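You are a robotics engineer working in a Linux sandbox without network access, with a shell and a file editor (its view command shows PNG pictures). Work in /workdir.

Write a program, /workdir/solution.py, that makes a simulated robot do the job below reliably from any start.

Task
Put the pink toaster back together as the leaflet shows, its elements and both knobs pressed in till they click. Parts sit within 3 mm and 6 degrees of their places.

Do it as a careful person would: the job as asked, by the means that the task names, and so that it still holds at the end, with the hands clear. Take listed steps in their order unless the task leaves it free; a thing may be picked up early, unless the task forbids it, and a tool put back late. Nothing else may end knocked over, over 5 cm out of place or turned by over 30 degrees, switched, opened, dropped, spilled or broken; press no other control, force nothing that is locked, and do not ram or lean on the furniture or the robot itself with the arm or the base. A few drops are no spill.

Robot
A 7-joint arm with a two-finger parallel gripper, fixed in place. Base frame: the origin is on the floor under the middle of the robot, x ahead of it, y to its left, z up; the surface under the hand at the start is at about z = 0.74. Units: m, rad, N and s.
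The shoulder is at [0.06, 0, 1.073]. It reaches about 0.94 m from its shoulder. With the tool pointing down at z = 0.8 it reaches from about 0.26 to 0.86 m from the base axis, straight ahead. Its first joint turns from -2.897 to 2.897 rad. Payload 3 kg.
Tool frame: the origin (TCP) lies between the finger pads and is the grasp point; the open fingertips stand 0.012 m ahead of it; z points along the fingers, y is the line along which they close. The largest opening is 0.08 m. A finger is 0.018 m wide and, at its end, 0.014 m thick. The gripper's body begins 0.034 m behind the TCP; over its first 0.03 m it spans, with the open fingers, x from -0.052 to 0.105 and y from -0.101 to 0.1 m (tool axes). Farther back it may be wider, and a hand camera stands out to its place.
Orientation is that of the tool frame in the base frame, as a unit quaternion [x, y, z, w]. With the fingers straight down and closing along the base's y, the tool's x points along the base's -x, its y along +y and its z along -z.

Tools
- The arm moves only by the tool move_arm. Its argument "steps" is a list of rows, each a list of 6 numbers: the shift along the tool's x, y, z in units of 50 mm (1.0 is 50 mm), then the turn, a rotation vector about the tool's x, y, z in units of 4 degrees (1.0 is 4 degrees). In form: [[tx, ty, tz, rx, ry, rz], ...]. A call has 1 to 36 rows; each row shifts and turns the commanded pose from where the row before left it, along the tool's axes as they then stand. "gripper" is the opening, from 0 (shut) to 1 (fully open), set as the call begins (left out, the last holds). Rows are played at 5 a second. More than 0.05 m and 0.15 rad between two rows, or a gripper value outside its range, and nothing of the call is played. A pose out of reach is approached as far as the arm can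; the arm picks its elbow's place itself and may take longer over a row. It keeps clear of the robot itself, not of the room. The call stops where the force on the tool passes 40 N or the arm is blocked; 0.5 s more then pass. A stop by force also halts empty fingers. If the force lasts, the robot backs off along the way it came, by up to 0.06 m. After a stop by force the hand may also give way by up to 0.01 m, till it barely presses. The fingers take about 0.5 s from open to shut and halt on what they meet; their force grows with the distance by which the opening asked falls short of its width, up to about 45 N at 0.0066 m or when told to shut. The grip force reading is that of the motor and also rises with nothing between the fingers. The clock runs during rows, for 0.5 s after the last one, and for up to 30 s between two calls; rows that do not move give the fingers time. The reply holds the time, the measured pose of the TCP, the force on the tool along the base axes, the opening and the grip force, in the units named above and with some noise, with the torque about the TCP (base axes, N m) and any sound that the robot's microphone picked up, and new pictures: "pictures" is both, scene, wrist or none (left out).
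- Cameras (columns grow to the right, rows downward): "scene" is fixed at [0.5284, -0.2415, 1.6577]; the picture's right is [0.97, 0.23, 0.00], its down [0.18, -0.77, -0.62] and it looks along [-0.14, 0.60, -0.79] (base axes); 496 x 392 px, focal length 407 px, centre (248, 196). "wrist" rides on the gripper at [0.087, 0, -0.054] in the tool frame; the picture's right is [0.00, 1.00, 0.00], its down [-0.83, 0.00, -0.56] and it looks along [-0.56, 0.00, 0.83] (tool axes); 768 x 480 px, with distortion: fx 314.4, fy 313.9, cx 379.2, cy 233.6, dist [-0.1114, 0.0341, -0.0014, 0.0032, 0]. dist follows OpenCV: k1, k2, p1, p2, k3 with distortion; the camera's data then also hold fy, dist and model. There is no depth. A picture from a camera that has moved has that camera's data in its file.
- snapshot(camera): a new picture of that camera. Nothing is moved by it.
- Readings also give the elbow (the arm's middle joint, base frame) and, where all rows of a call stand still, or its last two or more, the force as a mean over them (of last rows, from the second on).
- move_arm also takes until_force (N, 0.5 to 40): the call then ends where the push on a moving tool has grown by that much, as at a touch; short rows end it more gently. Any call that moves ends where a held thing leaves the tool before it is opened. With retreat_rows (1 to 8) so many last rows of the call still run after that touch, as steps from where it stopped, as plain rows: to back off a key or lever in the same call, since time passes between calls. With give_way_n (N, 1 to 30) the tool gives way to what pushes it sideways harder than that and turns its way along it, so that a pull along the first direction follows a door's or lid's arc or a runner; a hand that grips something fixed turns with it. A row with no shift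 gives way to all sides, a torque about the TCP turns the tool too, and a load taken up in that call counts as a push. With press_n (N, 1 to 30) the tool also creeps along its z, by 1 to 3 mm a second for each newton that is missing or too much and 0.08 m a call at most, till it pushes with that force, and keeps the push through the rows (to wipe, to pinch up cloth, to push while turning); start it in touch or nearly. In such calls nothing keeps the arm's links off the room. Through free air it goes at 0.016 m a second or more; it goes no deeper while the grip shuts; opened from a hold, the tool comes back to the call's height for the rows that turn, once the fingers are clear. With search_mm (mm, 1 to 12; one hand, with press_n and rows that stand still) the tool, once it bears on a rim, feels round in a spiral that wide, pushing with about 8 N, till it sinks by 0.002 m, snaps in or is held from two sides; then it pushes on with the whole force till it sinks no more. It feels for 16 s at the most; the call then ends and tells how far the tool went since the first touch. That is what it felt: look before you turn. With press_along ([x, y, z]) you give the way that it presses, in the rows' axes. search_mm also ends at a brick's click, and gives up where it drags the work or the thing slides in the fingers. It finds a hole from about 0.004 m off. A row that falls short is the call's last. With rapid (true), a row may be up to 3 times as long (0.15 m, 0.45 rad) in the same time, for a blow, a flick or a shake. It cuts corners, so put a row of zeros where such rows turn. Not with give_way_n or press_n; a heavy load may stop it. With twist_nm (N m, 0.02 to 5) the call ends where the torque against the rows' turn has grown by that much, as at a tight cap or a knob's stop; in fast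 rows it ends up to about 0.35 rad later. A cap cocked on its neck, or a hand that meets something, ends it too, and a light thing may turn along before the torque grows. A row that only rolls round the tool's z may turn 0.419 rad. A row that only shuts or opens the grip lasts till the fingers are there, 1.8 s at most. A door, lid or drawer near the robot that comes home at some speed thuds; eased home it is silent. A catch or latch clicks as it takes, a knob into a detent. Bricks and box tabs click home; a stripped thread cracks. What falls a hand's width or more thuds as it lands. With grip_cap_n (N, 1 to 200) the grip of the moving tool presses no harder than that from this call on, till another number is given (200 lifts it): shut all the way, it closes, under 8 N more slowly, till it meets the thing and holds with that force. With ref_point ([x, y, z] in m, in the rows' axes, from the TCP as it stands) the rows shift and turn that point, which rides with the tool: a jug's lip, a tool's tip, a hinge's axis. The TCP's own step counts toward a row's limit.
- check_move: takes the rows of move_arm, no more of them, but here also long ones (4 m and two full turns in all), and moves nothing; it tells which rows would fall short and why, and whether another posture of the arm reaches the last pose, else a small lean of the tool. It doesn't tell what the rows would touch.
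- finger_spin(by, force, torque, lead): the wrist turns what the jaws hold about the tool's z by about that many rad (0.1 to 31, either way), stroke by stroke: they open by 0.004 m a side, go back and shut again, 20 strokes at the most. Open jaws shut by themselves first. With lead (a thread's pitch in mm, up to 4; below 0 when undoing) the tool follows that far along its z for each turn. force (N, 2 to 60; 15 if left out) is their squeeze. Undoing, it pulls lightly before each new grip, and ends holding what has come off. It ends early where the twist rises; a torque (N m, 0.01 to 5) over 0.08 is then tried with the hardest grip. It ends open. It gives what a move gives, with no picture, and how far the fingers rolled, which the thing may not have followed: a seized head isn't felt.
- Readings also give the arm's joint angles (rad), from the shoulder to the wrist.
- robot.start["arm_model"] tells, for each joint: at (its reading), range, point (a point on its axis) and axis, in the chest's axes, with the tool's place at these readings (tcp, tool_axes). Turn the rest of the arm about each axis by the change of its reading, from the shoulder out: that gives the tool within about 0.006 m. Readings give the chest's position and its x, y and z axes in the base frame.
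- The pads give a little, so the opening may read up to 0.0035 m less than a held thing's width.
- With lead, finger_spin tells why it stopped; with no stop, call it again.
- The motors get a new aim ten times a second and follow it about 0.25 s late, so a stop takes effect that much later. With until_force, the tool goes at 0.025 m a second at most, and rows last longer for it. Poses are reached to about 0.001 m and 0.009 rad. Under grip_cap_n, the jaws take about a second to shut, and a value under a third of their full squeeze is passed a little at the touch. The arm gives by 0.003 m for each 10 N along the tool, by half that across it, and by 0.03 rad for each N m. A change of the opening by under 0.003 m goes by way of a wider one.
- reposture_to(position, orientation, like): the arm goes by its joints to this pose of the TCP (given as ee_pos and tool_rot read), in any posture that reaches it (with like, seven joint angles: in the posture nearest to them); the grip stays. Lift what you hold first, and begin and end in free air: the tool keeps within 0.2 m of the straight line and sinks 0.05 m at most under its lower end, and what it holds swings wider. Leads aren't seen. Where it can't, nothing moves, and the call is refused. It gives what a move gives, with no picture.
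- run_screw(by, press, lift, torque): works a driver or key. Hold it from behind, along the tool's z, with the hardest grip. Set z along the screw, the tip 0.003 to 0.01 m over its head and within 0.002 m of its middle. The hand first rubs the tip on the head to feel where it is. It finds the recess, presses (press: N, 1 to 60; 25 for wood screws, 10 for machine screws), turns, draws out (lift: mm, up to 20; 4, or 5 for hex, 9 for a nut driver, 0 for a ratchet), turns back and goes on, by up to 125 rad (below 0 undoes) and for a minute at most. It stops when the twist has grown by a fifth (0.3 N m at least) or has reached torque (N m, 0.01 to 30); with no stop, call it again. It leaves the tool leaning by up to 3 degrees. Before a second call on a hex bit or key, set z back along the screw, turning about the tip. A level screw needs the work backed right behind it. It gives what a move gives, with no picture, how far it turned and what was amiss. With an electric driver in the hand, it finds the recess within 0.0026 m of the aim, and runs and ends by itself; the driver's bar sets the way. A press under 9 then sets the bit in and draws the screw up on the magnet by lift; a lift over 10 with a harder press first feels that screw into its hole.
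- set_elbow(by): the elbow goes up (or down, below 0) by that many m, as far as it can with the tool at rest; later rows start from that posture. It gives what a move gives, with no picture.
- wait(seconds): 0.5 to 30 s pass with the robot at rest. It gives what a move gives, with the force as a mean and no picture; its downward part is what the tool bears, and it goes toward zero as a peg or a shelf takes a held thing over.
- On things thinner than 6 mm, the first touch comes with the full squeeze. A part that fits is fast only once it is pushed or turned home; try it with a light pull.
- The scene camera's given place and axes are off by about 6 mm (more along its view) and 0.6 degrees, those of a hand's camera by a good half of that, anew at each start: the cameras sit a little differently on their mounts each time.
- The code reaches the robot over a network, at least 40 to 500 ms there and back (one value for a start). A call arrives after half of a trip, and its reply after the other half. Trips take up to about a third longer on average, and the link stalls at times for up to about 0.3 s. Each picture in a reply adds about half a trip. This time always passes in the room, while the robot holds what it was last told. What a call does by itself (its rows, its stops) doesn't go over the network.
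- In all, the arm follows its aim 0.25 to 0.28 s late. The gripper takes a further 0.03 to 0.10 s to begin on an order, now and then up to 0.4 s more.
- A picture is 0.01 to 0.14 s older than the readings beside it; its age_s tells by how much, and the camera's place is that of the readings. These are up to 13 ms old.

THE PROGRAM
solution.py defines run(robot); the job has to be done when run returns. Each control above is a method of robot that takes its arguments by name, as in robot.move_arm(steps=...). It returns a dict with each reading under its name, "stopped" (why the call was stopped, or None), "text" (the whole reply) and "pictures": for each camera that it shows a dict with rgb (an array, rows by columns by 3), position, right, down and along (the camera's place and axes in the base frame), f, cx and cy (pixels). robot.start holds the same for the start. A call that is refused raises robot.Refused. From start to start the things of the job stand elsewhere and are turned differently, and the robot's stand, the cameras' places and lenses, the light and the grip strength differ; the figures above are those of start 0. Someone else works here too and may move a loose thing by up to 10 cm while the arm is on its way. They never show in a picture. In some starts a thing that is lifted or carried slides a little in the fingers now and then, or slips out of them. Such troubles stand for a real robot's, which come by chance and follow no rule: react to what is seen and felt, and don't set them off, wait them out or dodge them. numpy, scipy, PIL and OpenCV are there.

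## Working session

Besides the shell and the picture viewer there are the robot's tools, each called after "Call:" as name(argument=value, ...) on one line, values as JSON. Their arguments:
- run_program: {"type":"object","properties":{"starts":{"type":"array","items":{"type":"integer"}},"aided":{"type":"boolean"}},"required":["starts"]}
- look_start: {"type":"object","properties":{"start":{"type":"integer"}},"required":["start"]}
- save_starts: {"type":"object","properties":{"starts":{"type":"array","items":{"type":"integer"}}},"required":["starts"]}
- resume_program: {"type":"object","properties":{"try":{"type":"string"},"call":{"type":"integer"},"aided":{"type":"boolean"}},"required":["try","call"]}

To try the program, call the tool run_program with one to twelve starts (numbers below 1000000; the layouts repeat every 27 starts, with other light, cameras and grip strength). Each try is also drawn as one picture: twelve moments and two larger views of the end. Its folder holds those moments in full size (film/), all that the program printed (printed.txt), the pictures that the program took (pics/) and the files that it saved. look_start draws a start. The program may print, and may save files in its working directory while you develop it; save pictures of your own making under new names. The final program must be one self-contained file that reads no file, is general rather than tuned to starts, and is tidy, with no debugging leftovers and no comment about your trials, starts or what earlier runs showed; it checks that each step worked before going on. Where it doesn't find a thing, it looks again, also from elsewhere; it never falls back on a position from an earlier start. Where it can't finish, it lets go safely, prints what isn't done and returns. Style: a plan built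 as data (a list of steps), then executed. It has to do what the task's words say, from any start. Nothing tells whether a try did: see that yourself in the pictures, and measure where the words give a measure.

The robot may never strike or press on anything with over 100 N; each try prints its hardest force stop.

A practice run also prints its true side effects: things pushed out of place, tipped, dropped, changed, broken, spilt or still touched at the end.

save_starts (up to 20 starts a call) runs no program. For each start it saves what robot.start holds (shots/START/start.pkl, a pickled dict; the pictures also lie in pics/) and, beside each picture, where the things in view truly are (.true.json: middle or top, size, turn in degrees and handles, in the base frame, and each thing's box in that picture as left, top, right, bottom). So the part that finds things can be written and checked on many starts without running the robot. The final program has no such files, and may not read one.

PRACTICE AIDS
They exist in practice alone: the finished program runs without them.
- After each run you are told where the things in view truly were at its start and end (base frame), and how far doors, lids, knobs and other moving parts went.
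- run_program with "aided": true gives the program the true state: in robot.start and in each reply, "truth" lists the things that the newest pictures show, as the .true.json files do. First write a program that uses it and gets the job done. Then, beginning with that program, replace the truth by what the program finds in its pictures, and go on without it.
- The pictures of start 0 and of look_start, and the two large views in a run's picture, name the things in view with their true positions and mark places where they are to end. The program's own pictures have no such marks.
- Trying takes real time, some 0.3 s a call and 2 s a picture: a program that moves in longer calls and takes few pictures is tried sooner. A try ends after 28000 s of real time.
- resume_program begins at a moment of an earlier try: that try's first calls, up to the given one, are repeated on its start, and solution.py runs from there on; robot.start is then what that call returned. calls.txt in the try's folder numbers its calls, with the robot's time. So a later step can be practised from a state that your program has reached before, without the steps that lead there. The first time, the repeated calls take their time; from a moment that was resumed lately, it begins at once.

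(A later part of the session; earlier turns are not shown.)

```bash
cd /workdir; cat p/e_parts.py p/f_bench.py p/g_guide.py
```

```text
# ------------------------------------------------------------------- parts

@dataclass(eq=False)
class Grasp:
    """The tool's pose in the part's frame, the width held and the opening on the way in.

    Some grasps only serve to shift or turn a part, not to seat it.
    """
    pose: np.ndarray
    width: float
    opening: float
    cost: float = 0.0
    seats: bool = True


@dataclass(eq=False)
class Kind:
    """A kind of part. Its rests are the ways it can stand or lie, each nearer upright than the next."""
    shape: Shape
    count: int
    rests: list
    symmetry: int
    grasps: list
    cell: float
    lift: float
    tilt: float
    least: float
    squeeze: float = 200
    reversible: bool = False

    def likenesses(self):
        """The turns that leave a part of this kind looking the same."""
        over = shift(*self.shape.middle) @ turn('x', 180) @ shift(*-self.shape.middle)
        return [flip @ spin for flip in [np.eye(4), over][:1 + self.reversible] for spin in spins(self.symmetry)]


@dataclass(eq=False)
class Part:
    kind: Kind
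    pose: np.ndarray
    fitted: bool = False
    misses: int = 0

    @property
    def middle(self):
        return apply(self.pose, self.kind.shape.middle)


def tipped(shape, axis, degrees=90):
    """The pose of a shape turned over and put back on the ground."""
    pose = turn(axis, degrees) @ shift(*-shape.middle)
    return shift(z=-apply(pose, shape.skin(2))[:, 2].min()) @ pose


def lying_grasps(shape, above):
    """Grasps that shift a round part while it lies, across it or from end to end, so far above its axis."""
    width, _, length = shape.size
    lengthwise = shift(*shape.middle) @ turn('x', 90)
    return [*(Grasp(hand_at((-above, 0, length / 2), 0, lean), width, width + 14, 1, False) for lean in (90, 66, 120, 135)),
            *(Grasp(lengthwise @ hand_at((0, 0, above + extra), heading), length, length + 14, 3 + extra, False)
              for heading in (0, 180) for extra in (0, 2))]


UPRIGHT, ROUND = np.eye(4), 24
GUARD_FLAT = tipped(GUARD, 'x')

SPRINGS = Kind(
    SPRING, 2, [UPRIGHT, tipped(SPRING, 'y')], ROUND,
    [*(Grasp(hand_at((-lean / 10, 0, 28), 0, lean), 15, 32, abs(lean) / 20) for lean in (0, 15, 25, 33, -30, -45)),
     Grasp(hand_at((-10.5, 0, 20), 0, 45), 15, 32, 4), Grasp(hand_at((-10.5, 0, 23), 0, 37), 15, 32, 4),
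     *lying_grasps(SPRING, 10)],
    cell=1.25, lift=.5, tilt=.5, least=.36, squeeze=20, reversible=True)

CARRIAGES = Kind(
    CARRIAGE, 1, [shift(z=5)], 1,
    [Grasp(hand_at((0, y, 19), heading), 20, 36, y > 0) for y in (-15, 15) for heading in (90, 270)],
    cell=2.5, lift=4, tilt=3, least=.45)

GUARDS = Kind(
    GUARD, 2, [UPRIGHT, tipped(GUARD, 'y'), GUARD_FLAT], 2,
    [*(Grasp(hand_at((0, 12, 76), heading), 2.5, 11) for heading in (0, 180)),
     *(Grasp(hand_at((-20, 0, 74), heading, lean), 26.5, 44, seats=False) for heading, lean in ((0, 45), (180, -45))),
     *(Grasp(inv(GUARD_FLAT) @ turn('z', heading) @ hand_at((x + aside, 0, z), 0, lean), 76, 80,
             cost + abs(aside) / 20 + z / 30, seats=False)
       for x, lean, cost in ((20, -45, 0), (20, -36, 2), (-20, 34, 2), (0, 0, 0), (0, 20, 1), (0, -20, 1))
       for heading, aside, z in itertools.product((0, 180), (-25, 0, 25), (23, 29)))],
    cell=1.5, lift=3, tilt=5, least=.4)

ELEMENTS = Kind(
    ELEMENT, 3, [UPRIGHT], 2, [Grasp(hand_at((x, 0, 95), 0), 3, 16, abs(x) / 15) for x in (0, -14, 14)],
    cell=1.5, lift=.7, tilt=6, least=.36)

SHELLS = Kind(
    SHELL, 1, [UPRIGHT], 1,
    [Grasp(turn('z', heading) @ hand_at((-x, 0, 127), 0, lean), 16, 26, cost)
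     for heading in (0, 180) for x, lean, cost in ((0, 0, 0), (10, 20, 1), (30, 20, 2), (35, 27, 3))],
    cell=2.5, lift=4, tilt=5, least=.4)

TRAYS = Kind(
    TRAY, 1, [UPRIGHT], 1,
    [Grasp(hand_at((0, -14.5, 17), 90), 36, 50), Grasp(hand_at((0, -18.5, 19), 90, 28), 36, 50, 3),
     Grasp(hand_at((0, -14.5, 17), 270), 36, 50, 3, seats=False)],
    cell=2, lift=.5, tilt=1.5, least=.42)


def button_kind(shape, least):
    width = shape.size[0]
    return Kind(
        shape, 1, [UPRIGHT, tipped(shape, 'y')], ROUND,
        [Grasp(hand_at((-5, 0, 18), 0, 27), width, width + 16), Grasp(hand_at((-6, 0, 20), 0, 36), width, width + 16, 3),
         *(Grasp(hand_at((0, 0, z), 0, lean), width, width + 16, abs(lean) / 20, False)
           for z, lean in ((16, 0), (19, -25), (19, -45))), *lying_grasps(shape, 5)],
        cell=1.5, lift=.5, tilt=.5, least=least)


KNOBS, DIALS = button_kind(KNOB, .36), button_kind(DIAL, .33)
KINDS = [SHELLS, ELEMENTS, GUARDS, CARRIAGES, TRAYS, KNOBS, DIALS, SPRINGS]


# --------------------------------------------------------------- the bench

GROUND = [(TABLE, UPRIGHT), (BOARD, UPRIGHT)]
FIXTURES = [(HOLDERS, UPRIGHT), (PEGS, UPRIGHT), (ROOM, UPRIGHT)]
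WHOLE_TABLE = (-520, 600, -215, 240)


def best(fits):
    return max(fits, key=lambda fit: fit[1])


class Bench:
    """What is known to stand where, and what pictures show of it. At a mirage the fingers found nothing."""

    def __init__(self):
        self.parts, self.mirages = [], []

    def things(self, *but):
        return [(BASE, UPRIGHT), *((part.kind.shape, part.pose) for part in self.parts if part not in but)]

    def loose(self, kind=None):
        return [part for part in self.parts if not part.fitted and kind in (None, part.kind)]

    def missing(self, kind):
        return kind.count - sum(part.kind is kind for part in self.parts)

    def note_miss(self, part):
        part.misses += 1
        if part.misses > 2:
            self.parts.remove(part)
            self.mirages.append(part)

    def fit(self, kind, views, guess, *but):
        """The pose and score of a part near the guess, in the nearest views that have it."""
        middle = apply(guess, kind.shape.middle)
        others = [(shape, pose) for shape, pose in self.things(*but) if norm(apply(pose, shape.middle) - middle) < 260]
        views = [view for view in views if view.sees(apply(guess, kind.shape.skin(30))).mean() > .4]
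        views = sorted(views, key=lambda view: norm(view.pose[:3, 3] - middle))[:4]
        if not views:
            return guess, 0.0
        freedom, starts = (5, 5, kind.lift, kind.tilt, kind.tilt, 4), [guess]
        if kind.tilt > 4:
            for height, lean in itertools.product((0, kind.shape.high[2]), (-4, 4)):
                starts.append(guess @ shift(z=height) @ turn('x', lean) @ shift(z=-height))
        pose, score = best(refine(kind.shape, views, start, freedom, (4, 3, 2)) for start in starts)
        pose, score = refine(kind.shape, views, pose, freedom, (2, 1.5, 1, 1), others)
        if kind.symmetry == ROUND or score < .25:
            return pose, score
        along = np.eye(3)[np.argmax(kind.shape.size)]
        slid, _ = best(refine(kind.shape, views, pose @ shift(*along * way), freedom, (2,), others)
                       for way in range(-40, 41, 5) if way)
        return best([(pose, score), refine(kind.shape, views, slid, freedom, (2, 1.5, 1, 1), others)])

    def shows(self, part, views):
        """Whether the views show the part where it is thought to be."""
        shape = part.kind.shape
        pose, score = refine(shape, views, part.pose, (2, 2, 1, 1, 1, 1.5), (3, 2, 1.5, 1), self.things(part))
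        return score > .7 * part.kind.least and norm(apply(pose, shape.middle) - part.middle) < 3.5

    def has_room(self, kind, pose, *but):
        """Whether a part could be there: on the ground, and inside no other."""
        points = apply(pose, kind.shape.skin(8))
        solid = [(shape if shape is BASE else shape.hull(), place) for shape, place in self.things(*but)]
        known = [part for part in self.parts + self.mirages if part not in but]
        twin = any(norm(part.middle - apply(pose, kind.shape.middle)) < 14 for part in known)
        return -6 < gaps(points, GROUND).min() < 10.5 and gaps(points, solid).min() > -1 and not twin

    def sightings(self, kind, views, area, keep, *but):
        """Where the views may show a part of the kind: a list of poses and scores for each way it can rest."""
        bare = [view.without(self.things(*but), 1) for view in views]
        barred = [*ROOM.solids, *(HOLDERS.solids if kind.symmetry == ROUND else ())]
        for rest, floor in itertools.product(kind.rests[:1] + kind.rests[:0:-1], (0, TABLE_Z)):
            period = 360 if rest[2, 2] < .9 else 1 if kind.symmetry == ROUND else 360 / kind.symmetry
            guesses = search(kind.shape, bare, shift(z=floor) @ rest, area, period, kind.cell, keep, barred)
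            fits = [self.fit(kind, views, guess, *but) for guess in guesses if self.has_room(kind, guess, *but)]
            yield [(pose, score) for pose, score in fits if self.has_room(kind, pose, *but)]

    def hidden(self, points, eye, *but):
        return np.any([shape.hides(apply(inv(pose), points), apply(inv(pose), eye))
                       for shape, pose in self.things(*but)], 0)


# ------------------------------------------------------ finding a safe way

TRAVEL_HEIGHT = 140


class Guide:
    """Leads the hand, and the part that it holds, clear of everything on the bench."""

    def __init__(self, arm, bench):
        self.arm, self.bench = arm, bench
        self.held, self.hold = None, None

    def obstacles(self, *but):
        return GROUND + FIXTURES + self.bench.things(self.held, *but)

    def room(self, pose, body, things, most):
        """How near each thing comes to the body, which rides with the tool, or to the forearm."""
        forearm = gaps(self.arm.forearm(pose), things, most + FOREARM_RADIUS).min(1) - FOREARM_RADIUS
        return np.minimum(gaps(apply(pose, body), things, most).min(1), forearm)

    def path(self, goal):
        """Up, across and down to the goal."""
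        start, body, things = self.arm.aim, hand_skin(80, 10), self.obstacles()
        if self.held:
            body = np.vstack([body, apply(self.hold, self.held.kind.shape.skin(15))])
        for floor in range(0 if norm((goal - start)[:2, 3]) < 50 else TRAVEL_HEIGHT, 360, 20):
            first, last = (shift(z=max(0, floor - apply(pose, body)[:, 2].min())) @ pose for pose in (start, goal))
            across = [first, *self.arm.sweep(first, last)]
            if all(self.room(pose, body, things, 16).min() > 15 for pose in poses_between(across, 30, 15)):
                break
        return [*across, goal]

    def reaches(self, goal):
        return self.arm.reaches(*self.path(goal))

    def go(self, *poses, **options):
        """Moves, and tells whether a touch that was asked for ended the move."""
        stopped = self.arm.move(*poses, **options)
        if self.held:
            self.held.pose = self.arm.pose @ self.hold
            if self.arm.opening < 1 or 'left the tool' in (stopped or ''):
                raise Setback(f'the {self.held.kind.shape.name} slipped out of the fingers')
        if stopped and not {'until_force', 'press_n'} & set(options):
            raise Setback(f'the arm stopped: {stopped}')
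        return bool(stopped)

    def travel(self, goal, **options):
        self.go(*self.path(goal), rest=2, **options)

    def settle(self, goal, point=(0, 0, 0)):
        """Brings a point of the tool as exactly over its goal as the arm can."""
        self.go(goal, step=10, rest=1)
        for _ in range(4):
            error = (apply(goal, point) - apply(self.arm.pose, point))[:2]
            if norm(error) < .6:
                break
            self.go(shift(*.7 * error) @ self.arm.aim, rest=1)

    def creep(self, way, step=4, force=7):
        """Shifts the hand till it is there or touches something, and tells how far it fell short."""
        goal, left, heard = shift(*way) @ self.arm.aim, np.inf, self.arm.heard
        for _ in range(4):
            touched = self.go(goal, step=step, until_force=force)
            before, left = left, (goal - self.arm.pose)[:3, 3] @ unit(np.array(way, float))
            pushing = -self.arm.force @ unit(np.array(way, float)) > force
            if not touched or pushing or before - left < 1.5 or self.arm.heard != heard:
                break
        return left

    def view(self, points, distance, earlier=(), but=(), floor=0):
        """A picture of the points from a side that is free and unlike those of the earlier views, if there is one."""
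        target, heading, options = points.mean(0), self.arm.heading(self.arm.aim), []
        for side, elevation, far in itertools.product(range(0, 360, 30), (105, 80, 65, 50, 35), (1, 1.35, 1.8)):
            pose = self.arm.facing(target, min(far * distance, 400), side, elevation)
            cost = self.arm.strain(pose) + abs(wrap(side - heading)) / 120 + abs(75 - elevation) / 20 + 4 * (far - 1)
            if cost < np.inf and pose[2, 3] > floor:
                eye = (pose @ self.arm.lens)[:3, 3]
                alike = sum(max(0, 1 - angle(eye - target, view.pose[:3, 3] - target) / 35) for view in earlier)
                options.append((cost + 10 * self.bench.hidden(points, eye, *but).mean() + 6 * alike, pose))
        clear = (pose for _, pose in sorted(options, key=lambda option: option[0])
                 if self.room(pose, hand_skin(80, 10), self.obstacles(), 21).min() > 20)
        for pose in itertools.islice(clear, 8):
            if self.reaches(pose):
                self.travel(pose, opening=80)
                return [self.arm.look()]
        return []
```

```bash
cd /workdir; cat p/h_scout.py p/i_planner.py
```

```text
# ------------------------------------------------------------ finding parts

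BASE_VIEWS = [(15, 0, 250, 90, 85), (-130, 20, 225, 90, 65), (160, 20, 225, 90, 65),
              (15, 0, 260, 40, 35), (0, -90, 225, 180, 72), (0, 50, 225, 195, 52)]


def around(point, reach):
    return point[0] - reach, point[0] + reach, point[1] - reach, point[1] + reach


class Scout:
    """Keeps the bench up to date from pictures."""

    def __init__(self, guide):
        self.guide, self.arm, self.bench = guide, guide.arm, guide.bench
        self.views = []

    def sight_base(self):
        """The base's rough pose from the scene camera, with the arm moved out of the way if need be."""
        picture = self.arm.robot.start['pictures']['scene']
        for aside in ((330, 0), (250, -250), (250, 250), None):
            view = View(picture, camera_pose(picture))
            guesses = search(BASE, [view], shift(z=BOARD_HEIGHT), (-400, 1000, -700, 900), cell=3.5, keep=5)
            pose, score = best(refine(BASE, [view], guess, (20, 20, 3, 1, 1, 5), (4, 3, 3)) for guess in guesses)
            if score > .38:
                return shift(*pose[:2, 3], BOARD_HEIGHT) @ turn('z', yaw_of(pose))
            if aside:
                above = shift(z=max(0, 1100 - self.arm.aim[2, 3])) @ self.arm.aim
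                self.arm.move(above, *self.arm.sweep(above, hand_at((*aside, 1100), 0)), rest=2)
                picture = self.arm.robot.snapshot(camera='scene')['pictures']['scene']
        raise Setback('the base is not to be seen')

    def find_base(self):
        """Makes the base's frame the working frame, and learns how the hand camera sits."""
        self.arm.work_in(self.sight_base())
        views, poses, guess = [], [], UPRIGHT
        for x, y, distance, heading, elevation in BASE_VIEWS:
            goal = self.arm.facing(apply(guess, (x, y, PLATE_Z)), distance, heading, elevation)
            if not self.guide.reaches(goal):
                continue
            self.guide.travel(goal, opening=80)
            view = self.arm.look()
            guesses = search(BASE, [view], UPRIGHT, around(guess[:2, 3], 60), keep=2)
            pose, score = best(refine(BASE, [view], pose, (10, 10, 10, 1, 1, 2)) for pose in guesses)
            if score > .5:
                views, poses, guess = views + [view], poses + [pose], shift(*pose[:2, 3])
        if len(views) < 3:
            raise Setback('the base is not where the scene camera shows it')
        base, self.arm.mount, _ = calibrate(views, poses)
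        base = shift(*base[:3, 3]) @ turn('z', yaw_of(base))
        self.arm.work_in(self.arm.frame @ base)
        for view in views:
            view.pose = inv(base) @ view.pose
        return views

    def sightlines(self, points, view):
        """Which of the points a view shows well."""
        eye = view.pose[:3, 3]
        steep = unit(eye - points)[:, 2] > .6
        return view.sees(points) & steep & (norm(eye - points, axis=1) < 420) & ~self.bench.hidden(points, eye)

    def cover(self, views, area, height, times):
        """Takes pictures till all of the area that is in reach has been seen so many times at that height."""
        points = np.array(list(itertools.product(np.arange(*area[:2], 25), np.arange(*area[2:], 25), [height])))
        points = points[(norm((points - self.arm.shoulder)[:, :2], axis=1) < 900) & (TABLE.distance(points * (1, 1, 0)) < 15)]
        points = points[gaps(points, [(ROOM, UPRIGHT), *self.bench.things()]).min(0) > 6]
        wanted = times - sum(self.sightlines(points, view) for view in views) + np.zeros(len(points))
        for _ in range(14):
            open_points = points[wanted > 0]
            near = norm(open_points[:, None] - open_points, axis=2) < 90
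            if near.sum(1).max(initial=0) < 3:
                break
            group = open_points[near[np.argmax(near.sum(1) - norm(open_points - self.arm.aim[:3, 3], axis=1) / 25)]]
            earlier = [view for view in views if self.sightlines(group, view).mean() > .5]
            new = self.guide.view(group, 280 - height / 2, earlier, floor=170)
            seen = self.sightlines(points, new[0]) if new else np.zeros(len(points), bool)
            if not (seen & (wanted > 0)).any():
                wanted[(points[:, None] == group).all(2).any(1)] = 0
            views += new
            wanted -= seen

    def survey(self, area=WHOLE_TABLE, views=(), kinds=KINDS):
        """Looks over an area for whatever is missing, then again wherever it could still be hidden."""
        views = list(views)
        self.cover(views, area, 5, 2)
        for again in (False, True):
            for kind in kinds:
                if self.bench.missing(kind) and again:
                    self.cover(views, area, kind.shape.high[2] * .8 - 12, 3)
                if self.bench.missing(kind):
                    self.collect(kind, views, area)

    def collect(self, kind, views, area):
        """Adds the missing parts of a kind that the views show; doubtful ones get a closer look."""
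        doubtful = []
        for sightings in self.bench.sightings(kind, views, area, 3 + 2 * kind.count):
            for pose, score in sorted(sightings, key=lambda fit: -fit[1]):
                if score < kind.least + .07:
                    doubtful.append((pose, score))
                elif self.bench.missing(kind) and self.bench.has_room(kind, pose):
                    self.bench.parts.append(Part(kind, pose))
            if not self.bench.missing(kind):
                return
        for pose, score in sorted(doubtful, key=lambda fit: -fit[1])[:3]:
            if self.bench.missing(kind) and score > kind.least - .1 and self.bench.has_room(kind, pose):
                self.bench.parts.append(Part(kind, pose))
                self.inspect(self.bench.parts[-1])

    def close_views(self, part):
        shape, views = part.kind.shape, []
        for _ in range(2):
            views += self.guide.view(apply(part.pose, shape.skin(30)), 150 + .55 * norm(shape.size), views, [part])
        return views

    def inspect(self, part):
        """Measures a loose part from close by; it is struck off the bench if it is not there."""
        kind, views = part.kind, self.close_views(part)
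        fits = [self.bench.fit(kind, views, part.pose, part)]
        if fits[0][1] < kind.least + .12:
            fits += sum(self.bench.sightings(kind, views, around(part.middle, 35), 1, part), [])
        pose, score = best(fits)
        if score > kind.least:
            part.pose = pose
        else:
            self.bench.parts.remove(part)
        return score > kind.least

    def seek(self, kind, area):
        """Looks for a missing part in the area, then everywhere."""
        for area in (area, WHOLE_TABLE):
            if self.bench.missing(kind):
                self.survey(area, kinds=[kind])

    def locate(self, part):
        """The part, freshly measured."""
        if not self.inspect(part):
            self.seek(part.kind, around(part.middle, 130))
            raise Setback(f'the {part.kind.shape.name} is not where it was')
        return part

    def verify(self, part):
        """Makes sure from where the hand is, or else from elsewhere, that the part has not been moved."""
        if not self.bench.shows(part, [self.arm.look()]):
            before, here = part.middle, self.arm.aim
            if norm(self.locate(part).middle - before) > 2.5:
                raise Setback(f'the {part.kind.shape.name} has been moved')
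            self.guide.travel(here)


# ------------------------------------------------------- choosing the grasp

HOVER = 45
KEPT_CLEAR = [(LANE, UPRIGHT), (BEHIND, UPRIGHT)]


@dataclass(eq=False)
class Transfer:
    """How a part is held, the tool's pose for taking it and the part's pose at the end."""
    part: Part
    grasp: Grasp
    pick: np.ndarray
    goal: np.ndarray


def workable(pose):
    """Whether the fingers close level and come from above."""
    return abs(pose[2, 1]) < .22 and pose[2, 2] < -.45


def intruder(parts, room):
    """Which of the parts reaches deepest into the room."""
    return min(parts, key=lambda part: gaps(apply(part.pose, part.kind.shape.skin(8)), room).min())


class Planner:
    """Chooses how to hold a part so that the hand has room where it takes it and where it leaves it."""

    def __init__(self, guide):
        self.guide, self.arm, self.bench = guide, guide.arm, guide.bench

    def cost(self, pose, opening, things):
        strain = self.arm.strain(pose) if workable(pose) else np.inf
        if strain == np.inf:
            return strain
        room = self.guide.room(pose, hand_skin(opening), things, 12)
        if room.min() > 1:
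            room = np.minimum(room, self.guide.room(shift(z=25) @ pose, hand_skin(opening), things, 12))
        return strain + ((12 - room) ** 2).sum() / 30 if room.min() > 1 else np.inf

    def options(self, kind, poses, grasp, opening, things):
        """The tool's poses for a grasp of the part at any of the poses, the best first."""
        hands = [(extra, pose @ alike @ grasp.pose) for alike in kind.likenesses() for pose, extra in poses]
        rated = [(extra + self.cost(hand, opening, things), hand) for extra, hand in hands]
        return sorted((option for option in rated if option[0] < np.inf), key=lambda option: option[0])

    def in_reach(self, options):
        return next((option for option in options[:8] if self.guide.reaches(shift(z=-6) @ option[1])), (np.inf, None))

    def transfer(self, part, goals, seating, ignore=()):
        """The best way to bring a part to one of the goals, each of which comes with a cost."""
        kind, things, found, lowest = part.kind, self.guide.obstacles(part, *ignore), None, np.inf
        choices = [(grasp, self.options(kind, [(part.pose, grasp.cost)], grasp, grasp.opening, things))
                   for grasp in kind.grasps if grasp.seats or not seating]
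        for grasp, picks in sorted((choice for choice in choices if choice[1]), key=lambda choice: choice[1][0][0]):
            if picks[0][0] + min(extra for _, extra in goals) + 1 < lowest:
                places = self.options(kind, goals, grasp, min(grasp.opening, grasp.width + 9), things)
                if places and picks[0][0] + places[0][0] < lowest:
                    (first, pick), (second, place) = self.in_reach(picks), self.in_reach(places)
                    if first + second < lowest:
                        found, lowest = Transfer(part, grasp, pick, place @ inv(grasp.pose)), first + second
        return found

    def onward_cost(self, part, pose, level, ignore):
        """How hard it would be to take the part on from a parking place."""
        kind, things = part.kind, self.guide.obstacles(part, *ignore)
        grasps = [grasp for grasp in kind.grasps if (
            any(workable(better @ grasp.pose) for better in kind.rests[:level]) if level else grasp.seats)]
        hands = [(pose @ spin @ grasp.pose, grasp) for spin in spins(min(kind.symmetry, 12)) for grasp in grasps]
        hands = [(grasp.cost + self.arm.strain(hand), hand, grasp) for hand, grasp in hands if workable(hand)]
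        return min((grasp.cost + self.cost(hand, grasp.opening, things)
                    for _, hand, grasp in sorted(hands, key=lambda option: option[0])[:3]), default=np.inf)

    def free_poses(self, part, level, avoid, ignore):
        """Roomy places on the board for a part in one of its rests, from which it can be taken on."""
        kind, rest = part.kind, part.kind.rests[level]
        turns = spins(1 if kind.symmetry == ROUND and level == 0 else 12)
        centred = shift(*-apply(rest, kind.shape.middle)[:2]) @ rest
        things = [*FIXTURES, *self.bench.things(part, *ignore), *avoid, *KEPT_CLEAR * (kind in (KNOBS, DIALS))]
        poses = [shift(x, y) @ spin @ centred for x in range(-400, 421, 20) for y in range(-175, 61, 20) for spin in turns]
        points = np.array([apply(pose, kind.shape.hull().skin(40)) for pose in poses])
        overhang = (np.abs(points - BOARD.middle) - BOARD.size / 2)[..., :2].max((1, 2)).clip(0)
        room = gaps(points.reshape(-1, 3), things, 70).min(0).reshape(len(poses), -1).min(1)
        ways = norm(points.mean(1) - part.middle, axis=1)
        costs = (70 - room) / 8 + ways / 150 + overhang / 12
        free = [i for i in np.argsort(costs) if room[i] > 10 and ways[i] > 25]
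        goals = ((poses[i], costs[i] + self.onward_cost(part, poses[i], level, ignore)) for i in free[:150])
        return list(itertools.islice((goal for goal in goals if goal[1] < np.inf), 5 * len(turns)))

    def parking(self, part, avoid=(), ignore=()):
        """The way to put a part on a free place, as near upright as one grasp can bring it."""
        for level in range(len(part.kind.rests)):
            goals = self.free_poses(part, level, avoid, ignore)
            if goals and (transfer := self.transfer(part, goals, False, ignore)):
                return transfer
        return None

    def blocker(self, part, goals):
        """A loose neighbour that keeps the hand from the part, with the room that the arm needs there."""
        neighbours = [other for other in self.bench.loose() if other is not part and other.kind is not ELEMENTS]
        neighbours.sort(key=lambda other: (other.kind is SHELLS, norm(other.middle - part.middle)))
        neighbours = [other for other in neighbours if norm(other.middle - part.middle) < 300]
        for ignore in [*([other] for other in neighbours), neighbours]:
            if transfer := self.transfer(part, goals, True, ignore) or self.parking(part, ignore=ignore):
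                room = [(PALM, transfer.pick), (fingers(round(transfer.grasp.opening)), transfer.pick),
                        *((FOREARM, shift(*point)) for point in self.arm.forearm(transfer.pick))]
                return intruder(ignore, room), room
        raise Setback(f'there is no way to take the {part.kind.shape.name}')
```

```bash
cd /workdir; cat p/j_fitter.py p/k_run.py d/spy.py
```

```text
# ------------------------------------------------------------ fitting parts

@dataclass(eq=False)
class Step:
    """A part and its seat. Distances are counted from the seat, back along the way in:
    the hand slows down at the first, the part meets its guide at the second and is let go at the third.
    A zone to clear is one in which the knob or the dial must not be left standing."""
    label: str
    kind: Kind
    seat: np.ndarray
    slow: float
    entry: float
    release: float = 0
    clicks: bool = False
    way: tuple = (0, 0, -1)
    clear: Shape = None

    def back(self, distance):
        return shift(*-distance * np.array(self.way, float))

    def short(self, part):
        """How far a part still is from the seat, along the way in."""
        return (apply(self.seat, self.kind.shape.middle) - part.middle) @ self.way

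    def holds(self, part):
        """Whether a part that needs no click already sits in the seat."""
        near = norm(apply(self.seat, self.kind.shape.middle) - part.middle) < 5
        return near and abs(self.short(part)) < 2.5 and not self.clicks


class Fitter:
    """Carries out the steps, and puts right what goes wrong on the way."""

    def __init__(self, robot):
        self.arm, self.bench = Arm(robot), Bench()
        self.guide = Guide(self.arm, self.bench)
        self.scout, self.planner = Scout(self.guide), Planner(self.guide)
        self.taken_from = None

    def take(self, transfer):
        """Grips the part and lifts it."""
        part, grasp, pick, guide = transfer.part, transfer.grasp, transfer.pick, self.guide
        name = part.kind.shape.name
        guide.travel(shift(z=HOVER) @ pick, opening=grasp.opening)
        self.scout.verify(part)
        guide.go(opening=grasp.opening, rest=2)
        guide.settle(shift(z=24) @ pick)
        if guide.creep((0, 0, -24)) > 2.5:
            raise Setback(f'the fingers met something beside the {name}')
        self.arm.grip(0, grip_cap_n=part.kind.squeeze)
        if not max(1, grasp.width - 3.5) < self.arm.opening < grasp.width + 2:
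            self.arm.grip(grasp.opening)
            self.bench.note_miss(part)
            raise Setback(f'the fingers did not close on the {name}')
        self.taken_from, error = pick @ inv(grasp.pose), untwist(inv(self.arm.pose) @ pick)
        guide.held, guide.hold = part, twist(error * (1, 0, 1, 0, 1, 0)) @ inv(grasp.pose)
        guide.go(shift(z=20) @ self.arm.aim, step=5)

    def let_go(self, way_out):
        self.guide.held = None
        self.arm.move(self.arm.pose, rest=1)
        self.arm.grip(self.arm.opening + 9)
        self.guide.go(way_out @ self.arm.aim, step=8)

    def aim_for(self, pose):
        """The tool's pose that brings the part, as it is now held, to the given one."""
        return pose @ inv(self.guide.hold)

    def set_down(self, pose):
        self.guide.travel(shift(z=25) @ self.aim_for(pose))
        self.guide.creep((0, 0, -19))
        self.guide.creep((0, 0, -10), step=1.5)
        self.let_go(shift(z=40))

    def park(self, part, avoid=()):
        """Puts a part on a free place, if there is a way to."""
        transfer = self.planner.parking(part, avoid)
        if transfer:
            self.take(transfer)
            self.set_down(transfer.goal)
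        return bool(transfer)

    def clear_away(self, part, avoid=()):
        """Parks a part outside the room to avoid, or else first a small one that takes up the place for it."""
        if self.park(self.scout.locate(part), avoid):
            return
        small = [other for other in self.bench.loose() if other.kind.symmetry == ROUND and other is not part]
        if transfer := self.planner.parking(part, avoid, small):
            place = (part.kind.shape.hull(), transfer.goal)
            if self.park(self.scout.locate(intruder(small, [place])), [*avoid, place]):
                return
        raise Setback(f'the {part.kind.shape.name} is in the way and cannot be moved')

    def advance(self, step, distance, pace, force=7):
        """Goes on till the part is so far from its seat or touches; tells how far it then is."""
        self.guide.creep((step.short(self.guide.held) - distance) * np.array(step.way, float), pace, force)
        return step.short(self.guide.held)

    def clicked(self):
        return self.arm.heard.rfind('snap') > self.arm.heard.rfind('pop')

    def feed(self, step, seat):
        """Leads the held part into its seat by feel, and tells whether it got there."""
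        guide, goal, foot = self.guide, self.aim_for(seat), self.guide.hold[:3, 3]
        guide.settle(step.back(step.slow) @ goal, foot)
        if self.advance(step, step.entry + 4, 5) > step.entry + 7:
            return False
        guide.settle(step.back(step.entry + 4) @ goal, foot)
        self.arm.heard = ''
        for _ in range(3):
            if self.advance(step, max(step.entry - 5, step.release - 2), 1.5) < step.entry - 3 or self.clicked():
                break
            guide.go(rest=10, press_n=12, search_mm=3, press_along=list(np.array(step.way) @ self.arm.pose[:3, :3]))
        if not step.clicks:
            return self.advance(step, step.release - 2, 1.5 if step.entry < 20 else 4) < step.release + 2.5
        for force in (7, 14, 25):
            if not self.clicked():
                self.advance(step, -6, 1, force)
        return self.clicked()

    def insert(self, step, transfer):
        self.take(transfer)
        seat = step.back(-step.release) @ transfer.goal
        for _ in range(3):
            self.guide.travel(step.back(step.slow) @ self.aim_for(seat))
            self.arm.look()
            if self.feed(step, seat):
                self.let_go(step.back(40))
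                transfer.part.pose = seat
                return
            self.guide.go(step.back(step.slow - step.short(transfer.part)) @ self.arm.pose, step=8)
        raise Setback(f'the {step.kind.shape.name} does not go in')

    def push_home(self, step):
        """Pushes the tray the rest of its way with the shut fingertips, and tells whether it got there."""
        home = hand_at(apply(step.seat, (0, -32.2, 15)), 90, 21)
        start = step.back(step.release + 12) @ home
        self.guide.go(shift(z=40) @ step.back(20) @ start, start, step=10, rest=3, opening=0)
        left = self.guide.creep((0, step.release + 16, 0), step=3, force=10) - 4
        self.guide.go(step.back(40) @ self.arm.pose, step=10)
        return left < 2.5

    def is_seated(self, step, part):
        if step.clicks:
            return self.clicked()
        if step.kind is TRAYS and not any(self.push_home(step) for _ in range(2)):
            return False
        return self.bench.shows(part, [self.arm.look()]) or self.bench.shows(part, self.scout.close_views(part))

    def choose(self, step, goals):
        """The part for a step, freshly measured: one that the hand can get at, if there is any."""
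        if not self.bench.loose(step.kind):
            self.scout.seek(step.kind, WHOLE_TABLE)
        parts = sorted(self.bench.loose(step.kind), key=lambda part: norm(part.middle))
        if not parts:
            raise Setback(f'no {step.kind.shape.name} is to be seen')
        free = (part for part in parts if len(parts) > 1 and self.planner.transfer(part, goals, seating=True))
        return self.scout.locate(next(free, parts[0]))

    def make_way(self, zone):
        """Tells whether the knob and the dial are outside a zone; if not, it moves one of them."""
        for part in self.bench.loose(KNOBS) + self.bench.loose(DIALS):
            if zone is LANE or zone.distance(part.middle[None])[0] < 0:
                if zone.distance(apply(self.scout.locate(part).pose, part.kind.shape.skin(8))).min() < 0:
                    self.clear_away(part)
                    return False
        return True

    def work_toward(self, step):
        """Makes one move toward the end of a step, and tells whether the step is done."""
        if step.clear and not self.make_way(step.clear):
            return False
        goals = [(step.back(step.release) @ step.seat, 0)]
        part = self.choose(step, goals)
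        if step.holds(part):
            part.fitted = True
        elif transfer := self.planner.transfer(part, goals, seating=True):
            self.insert(step, transfer)
            part.fitted = self.is_seated(step, part)
        elif not self.park(part):
            self.clear_away(*self.planner.blocker(part, goals))
        return part.fitted

    def recover(self):
        """Frees the hand after a setback, and looks for a part that it has lost."""
        part = self.guide.held
        if part and self.arm.opening > 1:
            self.set_down(self.taken_from)
            return
        self.guide.held = None
        self.arm.move(shift(z=50) @ self.arm.pose, step=10)
        if part:
            self.bench.parts.remove(part)
            ends = np.array([part.pose[:2, 3], self.taken_from[:2, 3]])
            self.scout.seek(part.kind, np.c_[ends.min(0) - 100, ends.max(0) + 100].ravel())

    def complete(self, step):
        troubled = False
        for _ in range(10):
            try:
                if troubled:
                    self.recover()
                troubled = False
                if self.work_toward(step):
                    return True
            except (Setback, self.arm.robot.Refused) as setback:
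                print(f'{step.label}: {setback}')
                troubled = True
        return False

    def withdraw(self):
        """Lets go of anything that is still held, as low as it can, and takes the hand up out of the way."""
        if self.guide.held:
            self.arm.move(shift(z=-self.guide.held.middle[2]) @ self.arm.aim, step=4, until_force=7)
            self.arm.grip(self.arm.opening + 9)
        self.arm.move(shift(z=max(0, 260 - self.arm.aim[2, 3])) @ self.arm.aim, step=15, rest=2)


# ---------------------------------------------------------------- the plan

PLAN = [
    Step('back spring', SPRINGS, shift(ROD_X, ROD_Y, PLATE_Z), slow=95, entry=78, release=26),
    Step('front spring', SPRINGS, shift(ROD_X, -ROD_Y, PLATE_Z), slow=95, entry=78, release=26),
    Step('carriage', CARRIAGES, shift(ROD_X, 0, 67), slow=66, entry=49, release=4),
    Step('back guard', GUARDS, shift(15.6, 21, BASE_Z), slow=65, entry=8, clear=BEHIND),
    Step('front guard', GUARDS, shift(15.6, -21, BASE_Z), slow=65, entry=8),
    Step('middle element', ELEMENTS, shift(11.7, 0, BASE_Z), slow=92, entry=8, clicks=True),
    Step('back element', ELEMENTS, shift(11.7, 42, BASE_Z), slow=92, entry=8, clicks=True),
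    Step('front element', ELEMENTS, shift(11.7, -42, BASE_Z), slow=92, entry=8, clicks=True),
    Step('shell', SHELLS, shift(23.5, 0, BASE_Z), slow=115, entry=8),
    Step('crumb tray', TRAYS, shift(23.4, -67.5, 9), slow=135, entry=110, release=36, way=(0, 1, 0), clear=LANE),
    Step('lever knob', KNOBS, shift(156, 0, 85), slow=80, entry=10, clicks=True),
    Step('dial', DIALS, shift(*SHAFT, BASE_Z), slow=130, entry=11, clicks=True),
]


def run(robot):
    fitter, to_do = Fitter(robot), list(PLAN)
    try:
        fitter.scout.survey(views=fitter.scout.find_base())
        while to_do and fitter.complete(to_do[0]):
            to_do.pop(0)
    except (Setback, robot.Refused) as trouble:
        print(trouble)
    fitter.withdraw()
    print('Not done: ' + ', '.join(step.label for step in to_do) if to_do else 'The toaster is together.')


# ---- dev only
import pickle as _pk, time as _tm, sys as _sys, traceback as _tb
def log(*a):
    open('log.txt','a').write(' '.join(' '.join(str(x) for x in a).replace('array','').split()).replace('[ ','[')+'\n')
def pr(P):
    return '%s%s'%(P[:3,3].round(1),Rotation.from_matrix(P[:3,:3]).as_euler('ZYX',degrees=True).round(1))
np.set_printoptions(suppress=True,linewidth=300,precision=2)
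G={}
class Spy:
    def __init__(s,robot): s.r=robot;s.start=robot.start;s.Refused=robot.Refused;s.n=0;s.truth=robot.start.get('truth');s.k=0
    def __getattr__(s,name):
        def call(**kw):
            s.n+=1;r=getattr(s.r,name)(**kw)
            if name=='check_move' and r.get('would fall short'): log('  short',str(r['would fall short'])[:110])
            if name=='snapshot':
                s.truth=r.get('truth');p=dict(r['pictures'][kw['camera']]);f=G['f'];a=f.arm;g=f.guide;s.k+=1
                p['png']=cv2.imencode('.png',p.pop('rgb'))[1];who=[_sys._getframe(i).f_code.co_name for i in range(2,7)]
                who=[w for w in who if w not in('view','w','close_views')][0]
                p.update(truth=s.truth,frame=a.frame,mount=a.mount,hand=a.frame@a.pose,opening=a.opening,tag=who,call=s.n,step=G.get('step'),
                         parts=[(q.kind.shape.name,q.pose,q.fitted) for q in f.bench.parts],held=g.held and (g.held.kind.shape.name,g.hold))
                _pk.dump(p,open('v%03d.pkl'%s.k,'wb'))
                log(s.n,'PIC',s.k,who,'HELD '+vs(g.held.kind,a.pose@g.hold,a.pose) if g.held else '')
            return r
        return call
def vs(kind,pose,axes=np.eye(4)):
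    "truth minus estimate"
    a=G['f'].arm;th=a.robot.truth or [];th=th['things'] if isinstance(th,dict) else th;m=apply(pose,kind.shape.middle)
    T=[(apply(inv(a.frame),np.array(t['centre'])*1e3)-m,wrap(t['yaw']-yaw_of(a.frame)),t['tilt']) for t in th if kind.shape.name in t['name']]
    s='%s %s y%.0f t%.0f'%(kind.shape.name,m.round().astype(int),yaw_of(pose),angle(pose[:3,2],(0,0,1)))
    if not T: return s
    d,y,t=min(T,key=lambda t:norm(t[0]));return s+' true+%s y%.0f t%s'%((d@axes[:3,:3]).round(1),y,t)
def hook(cls,name,after=None,before=None):
    old=getattr(cls,name)
    def w(self,*a,**k):
        if before: before(self,*a,**k)
        out=old(self,*a,**k)
        if after: after(self,out,*a,**k)
        return out
    setattr(cls,name,w)
def _moved(self,out,*poses,**kw):
    P=self.pose;L=self.reply;who=[_sys._getframe(i).f_code.co_name for i in range(2,6)];who='<'.join([w for w in who if w not in('go','w')][:2])
    extra=[v for k,v in L.items() if k in('heard','the tool went since the first touch')]
    e='e%s'%(P[:3,3]-poses[-1][:3,3]).round(1) if poses else ''
    log(' ',self.robot.n,'t%.0f'%L['time_s'],who,P[:3,3].round(1),'h%.0f l%.0f'%(self.heading(P),np.degrees(np.arctan2(-P[2,0],-P[2,2]))),e,'F%s'%self.force.round().astype(int),'w%.1f'%self.opening,
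        L['joint angles'] if out and 'blocked' in out else '',(out or '')[:110].replace("the force on the tool changed by as much as was asked",'TOUCH').split(';')[0],extra or '')
hook(Arm,'move',_moved)
hook(Fitter,'__init__',before=lambda s,r:G.update(f=s))
hook(Fitter,'complete',before=lambda s,st:(G.update(step=st.label),log('== STEP',st.label,'cpu %.0f wall %.0f'%(_tm.process_time(),_tm.time()-G['t']))))
def _fit(s,out,kind,views,guess,*but):
    G['fit']=out;who=_sys._getframe(2).f_code.co_name
    if who in('take','is_seated','inspect'): log('FIT',who,'%.2f'%out[1],vs(kind,out[0]),'d',(out[0]-guess)[:3,3].round(1))
hook(Bench,'fit',_fit)
hook(Bench,'shows',lambda s,out,p,V:log('SHOWS',out,'%.2f'%G['ref'][1],vs(p.kind,p.pose),'d',(G['ref'][0]-p.pose)[:3,3].round(1)))
_refine=refine
def refine(*a,**k): G['ref']=_refine(*a,**k);return G['ref']
hook(Scout,'inspect',lambda s,out,p:log('INSPECT',out,vs(p.kind,p.pose)))
hook(Scout,'survey',lambda s,out,*a,**k:log('SURVEY',' | '.join('%s %s'%(p.kind.shape.name,p.middle.round().astype(int)) for p in s.bench.parts)))
hook(Scout,'find_base',lambda s,out:log('BASE',pr(s.arm.frame),'mount',pr(s.arm.mount),len(out)))
def _tr(s,out,part,goals,seating,ignore=()):
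    a=s.arm;hl=lambda P:'%s h%.0f l%.0f'%(P[:3,3].round().astype(int),a.heading(P),np.degrees(np.arctan2(-P[2,0],-P[2,2])))
    log('PLAN',part.kind.shape.name,'seat' if seating else 'park',len(goals),[q.kind.shape.name for q in ignore] or '',out and 'g%d %s -> %s'%(part.kind.grasps.index(out.grasp),hl(out.pick),hl(out.goal@out.grasp.pose)))
hook(Planner,'transfer',_tr)
_print=print
def print(*a): _print(*a);log('!!',*a)
_run=run
def run(robot):
    G['t']=_tm.time()
    import cProfile,pstats,io;pf=cProfile.Profile();cv2.setNumThreads(1)
    try: pf.runcall(_run,Spy(robot))
    except BaseException: log(_tb.format_exc()[-400:]);_print('EXC')
    o=io.StringIO();pstats.Stats(pf,stream=o).sort_stats('cumtime').print_stats(45);open('prof.txt','w').write(o.getvalue())
    log('END cpu %.0f wall %.0f'%(_tm.process_time(),_tm.time()-G['t']))
```

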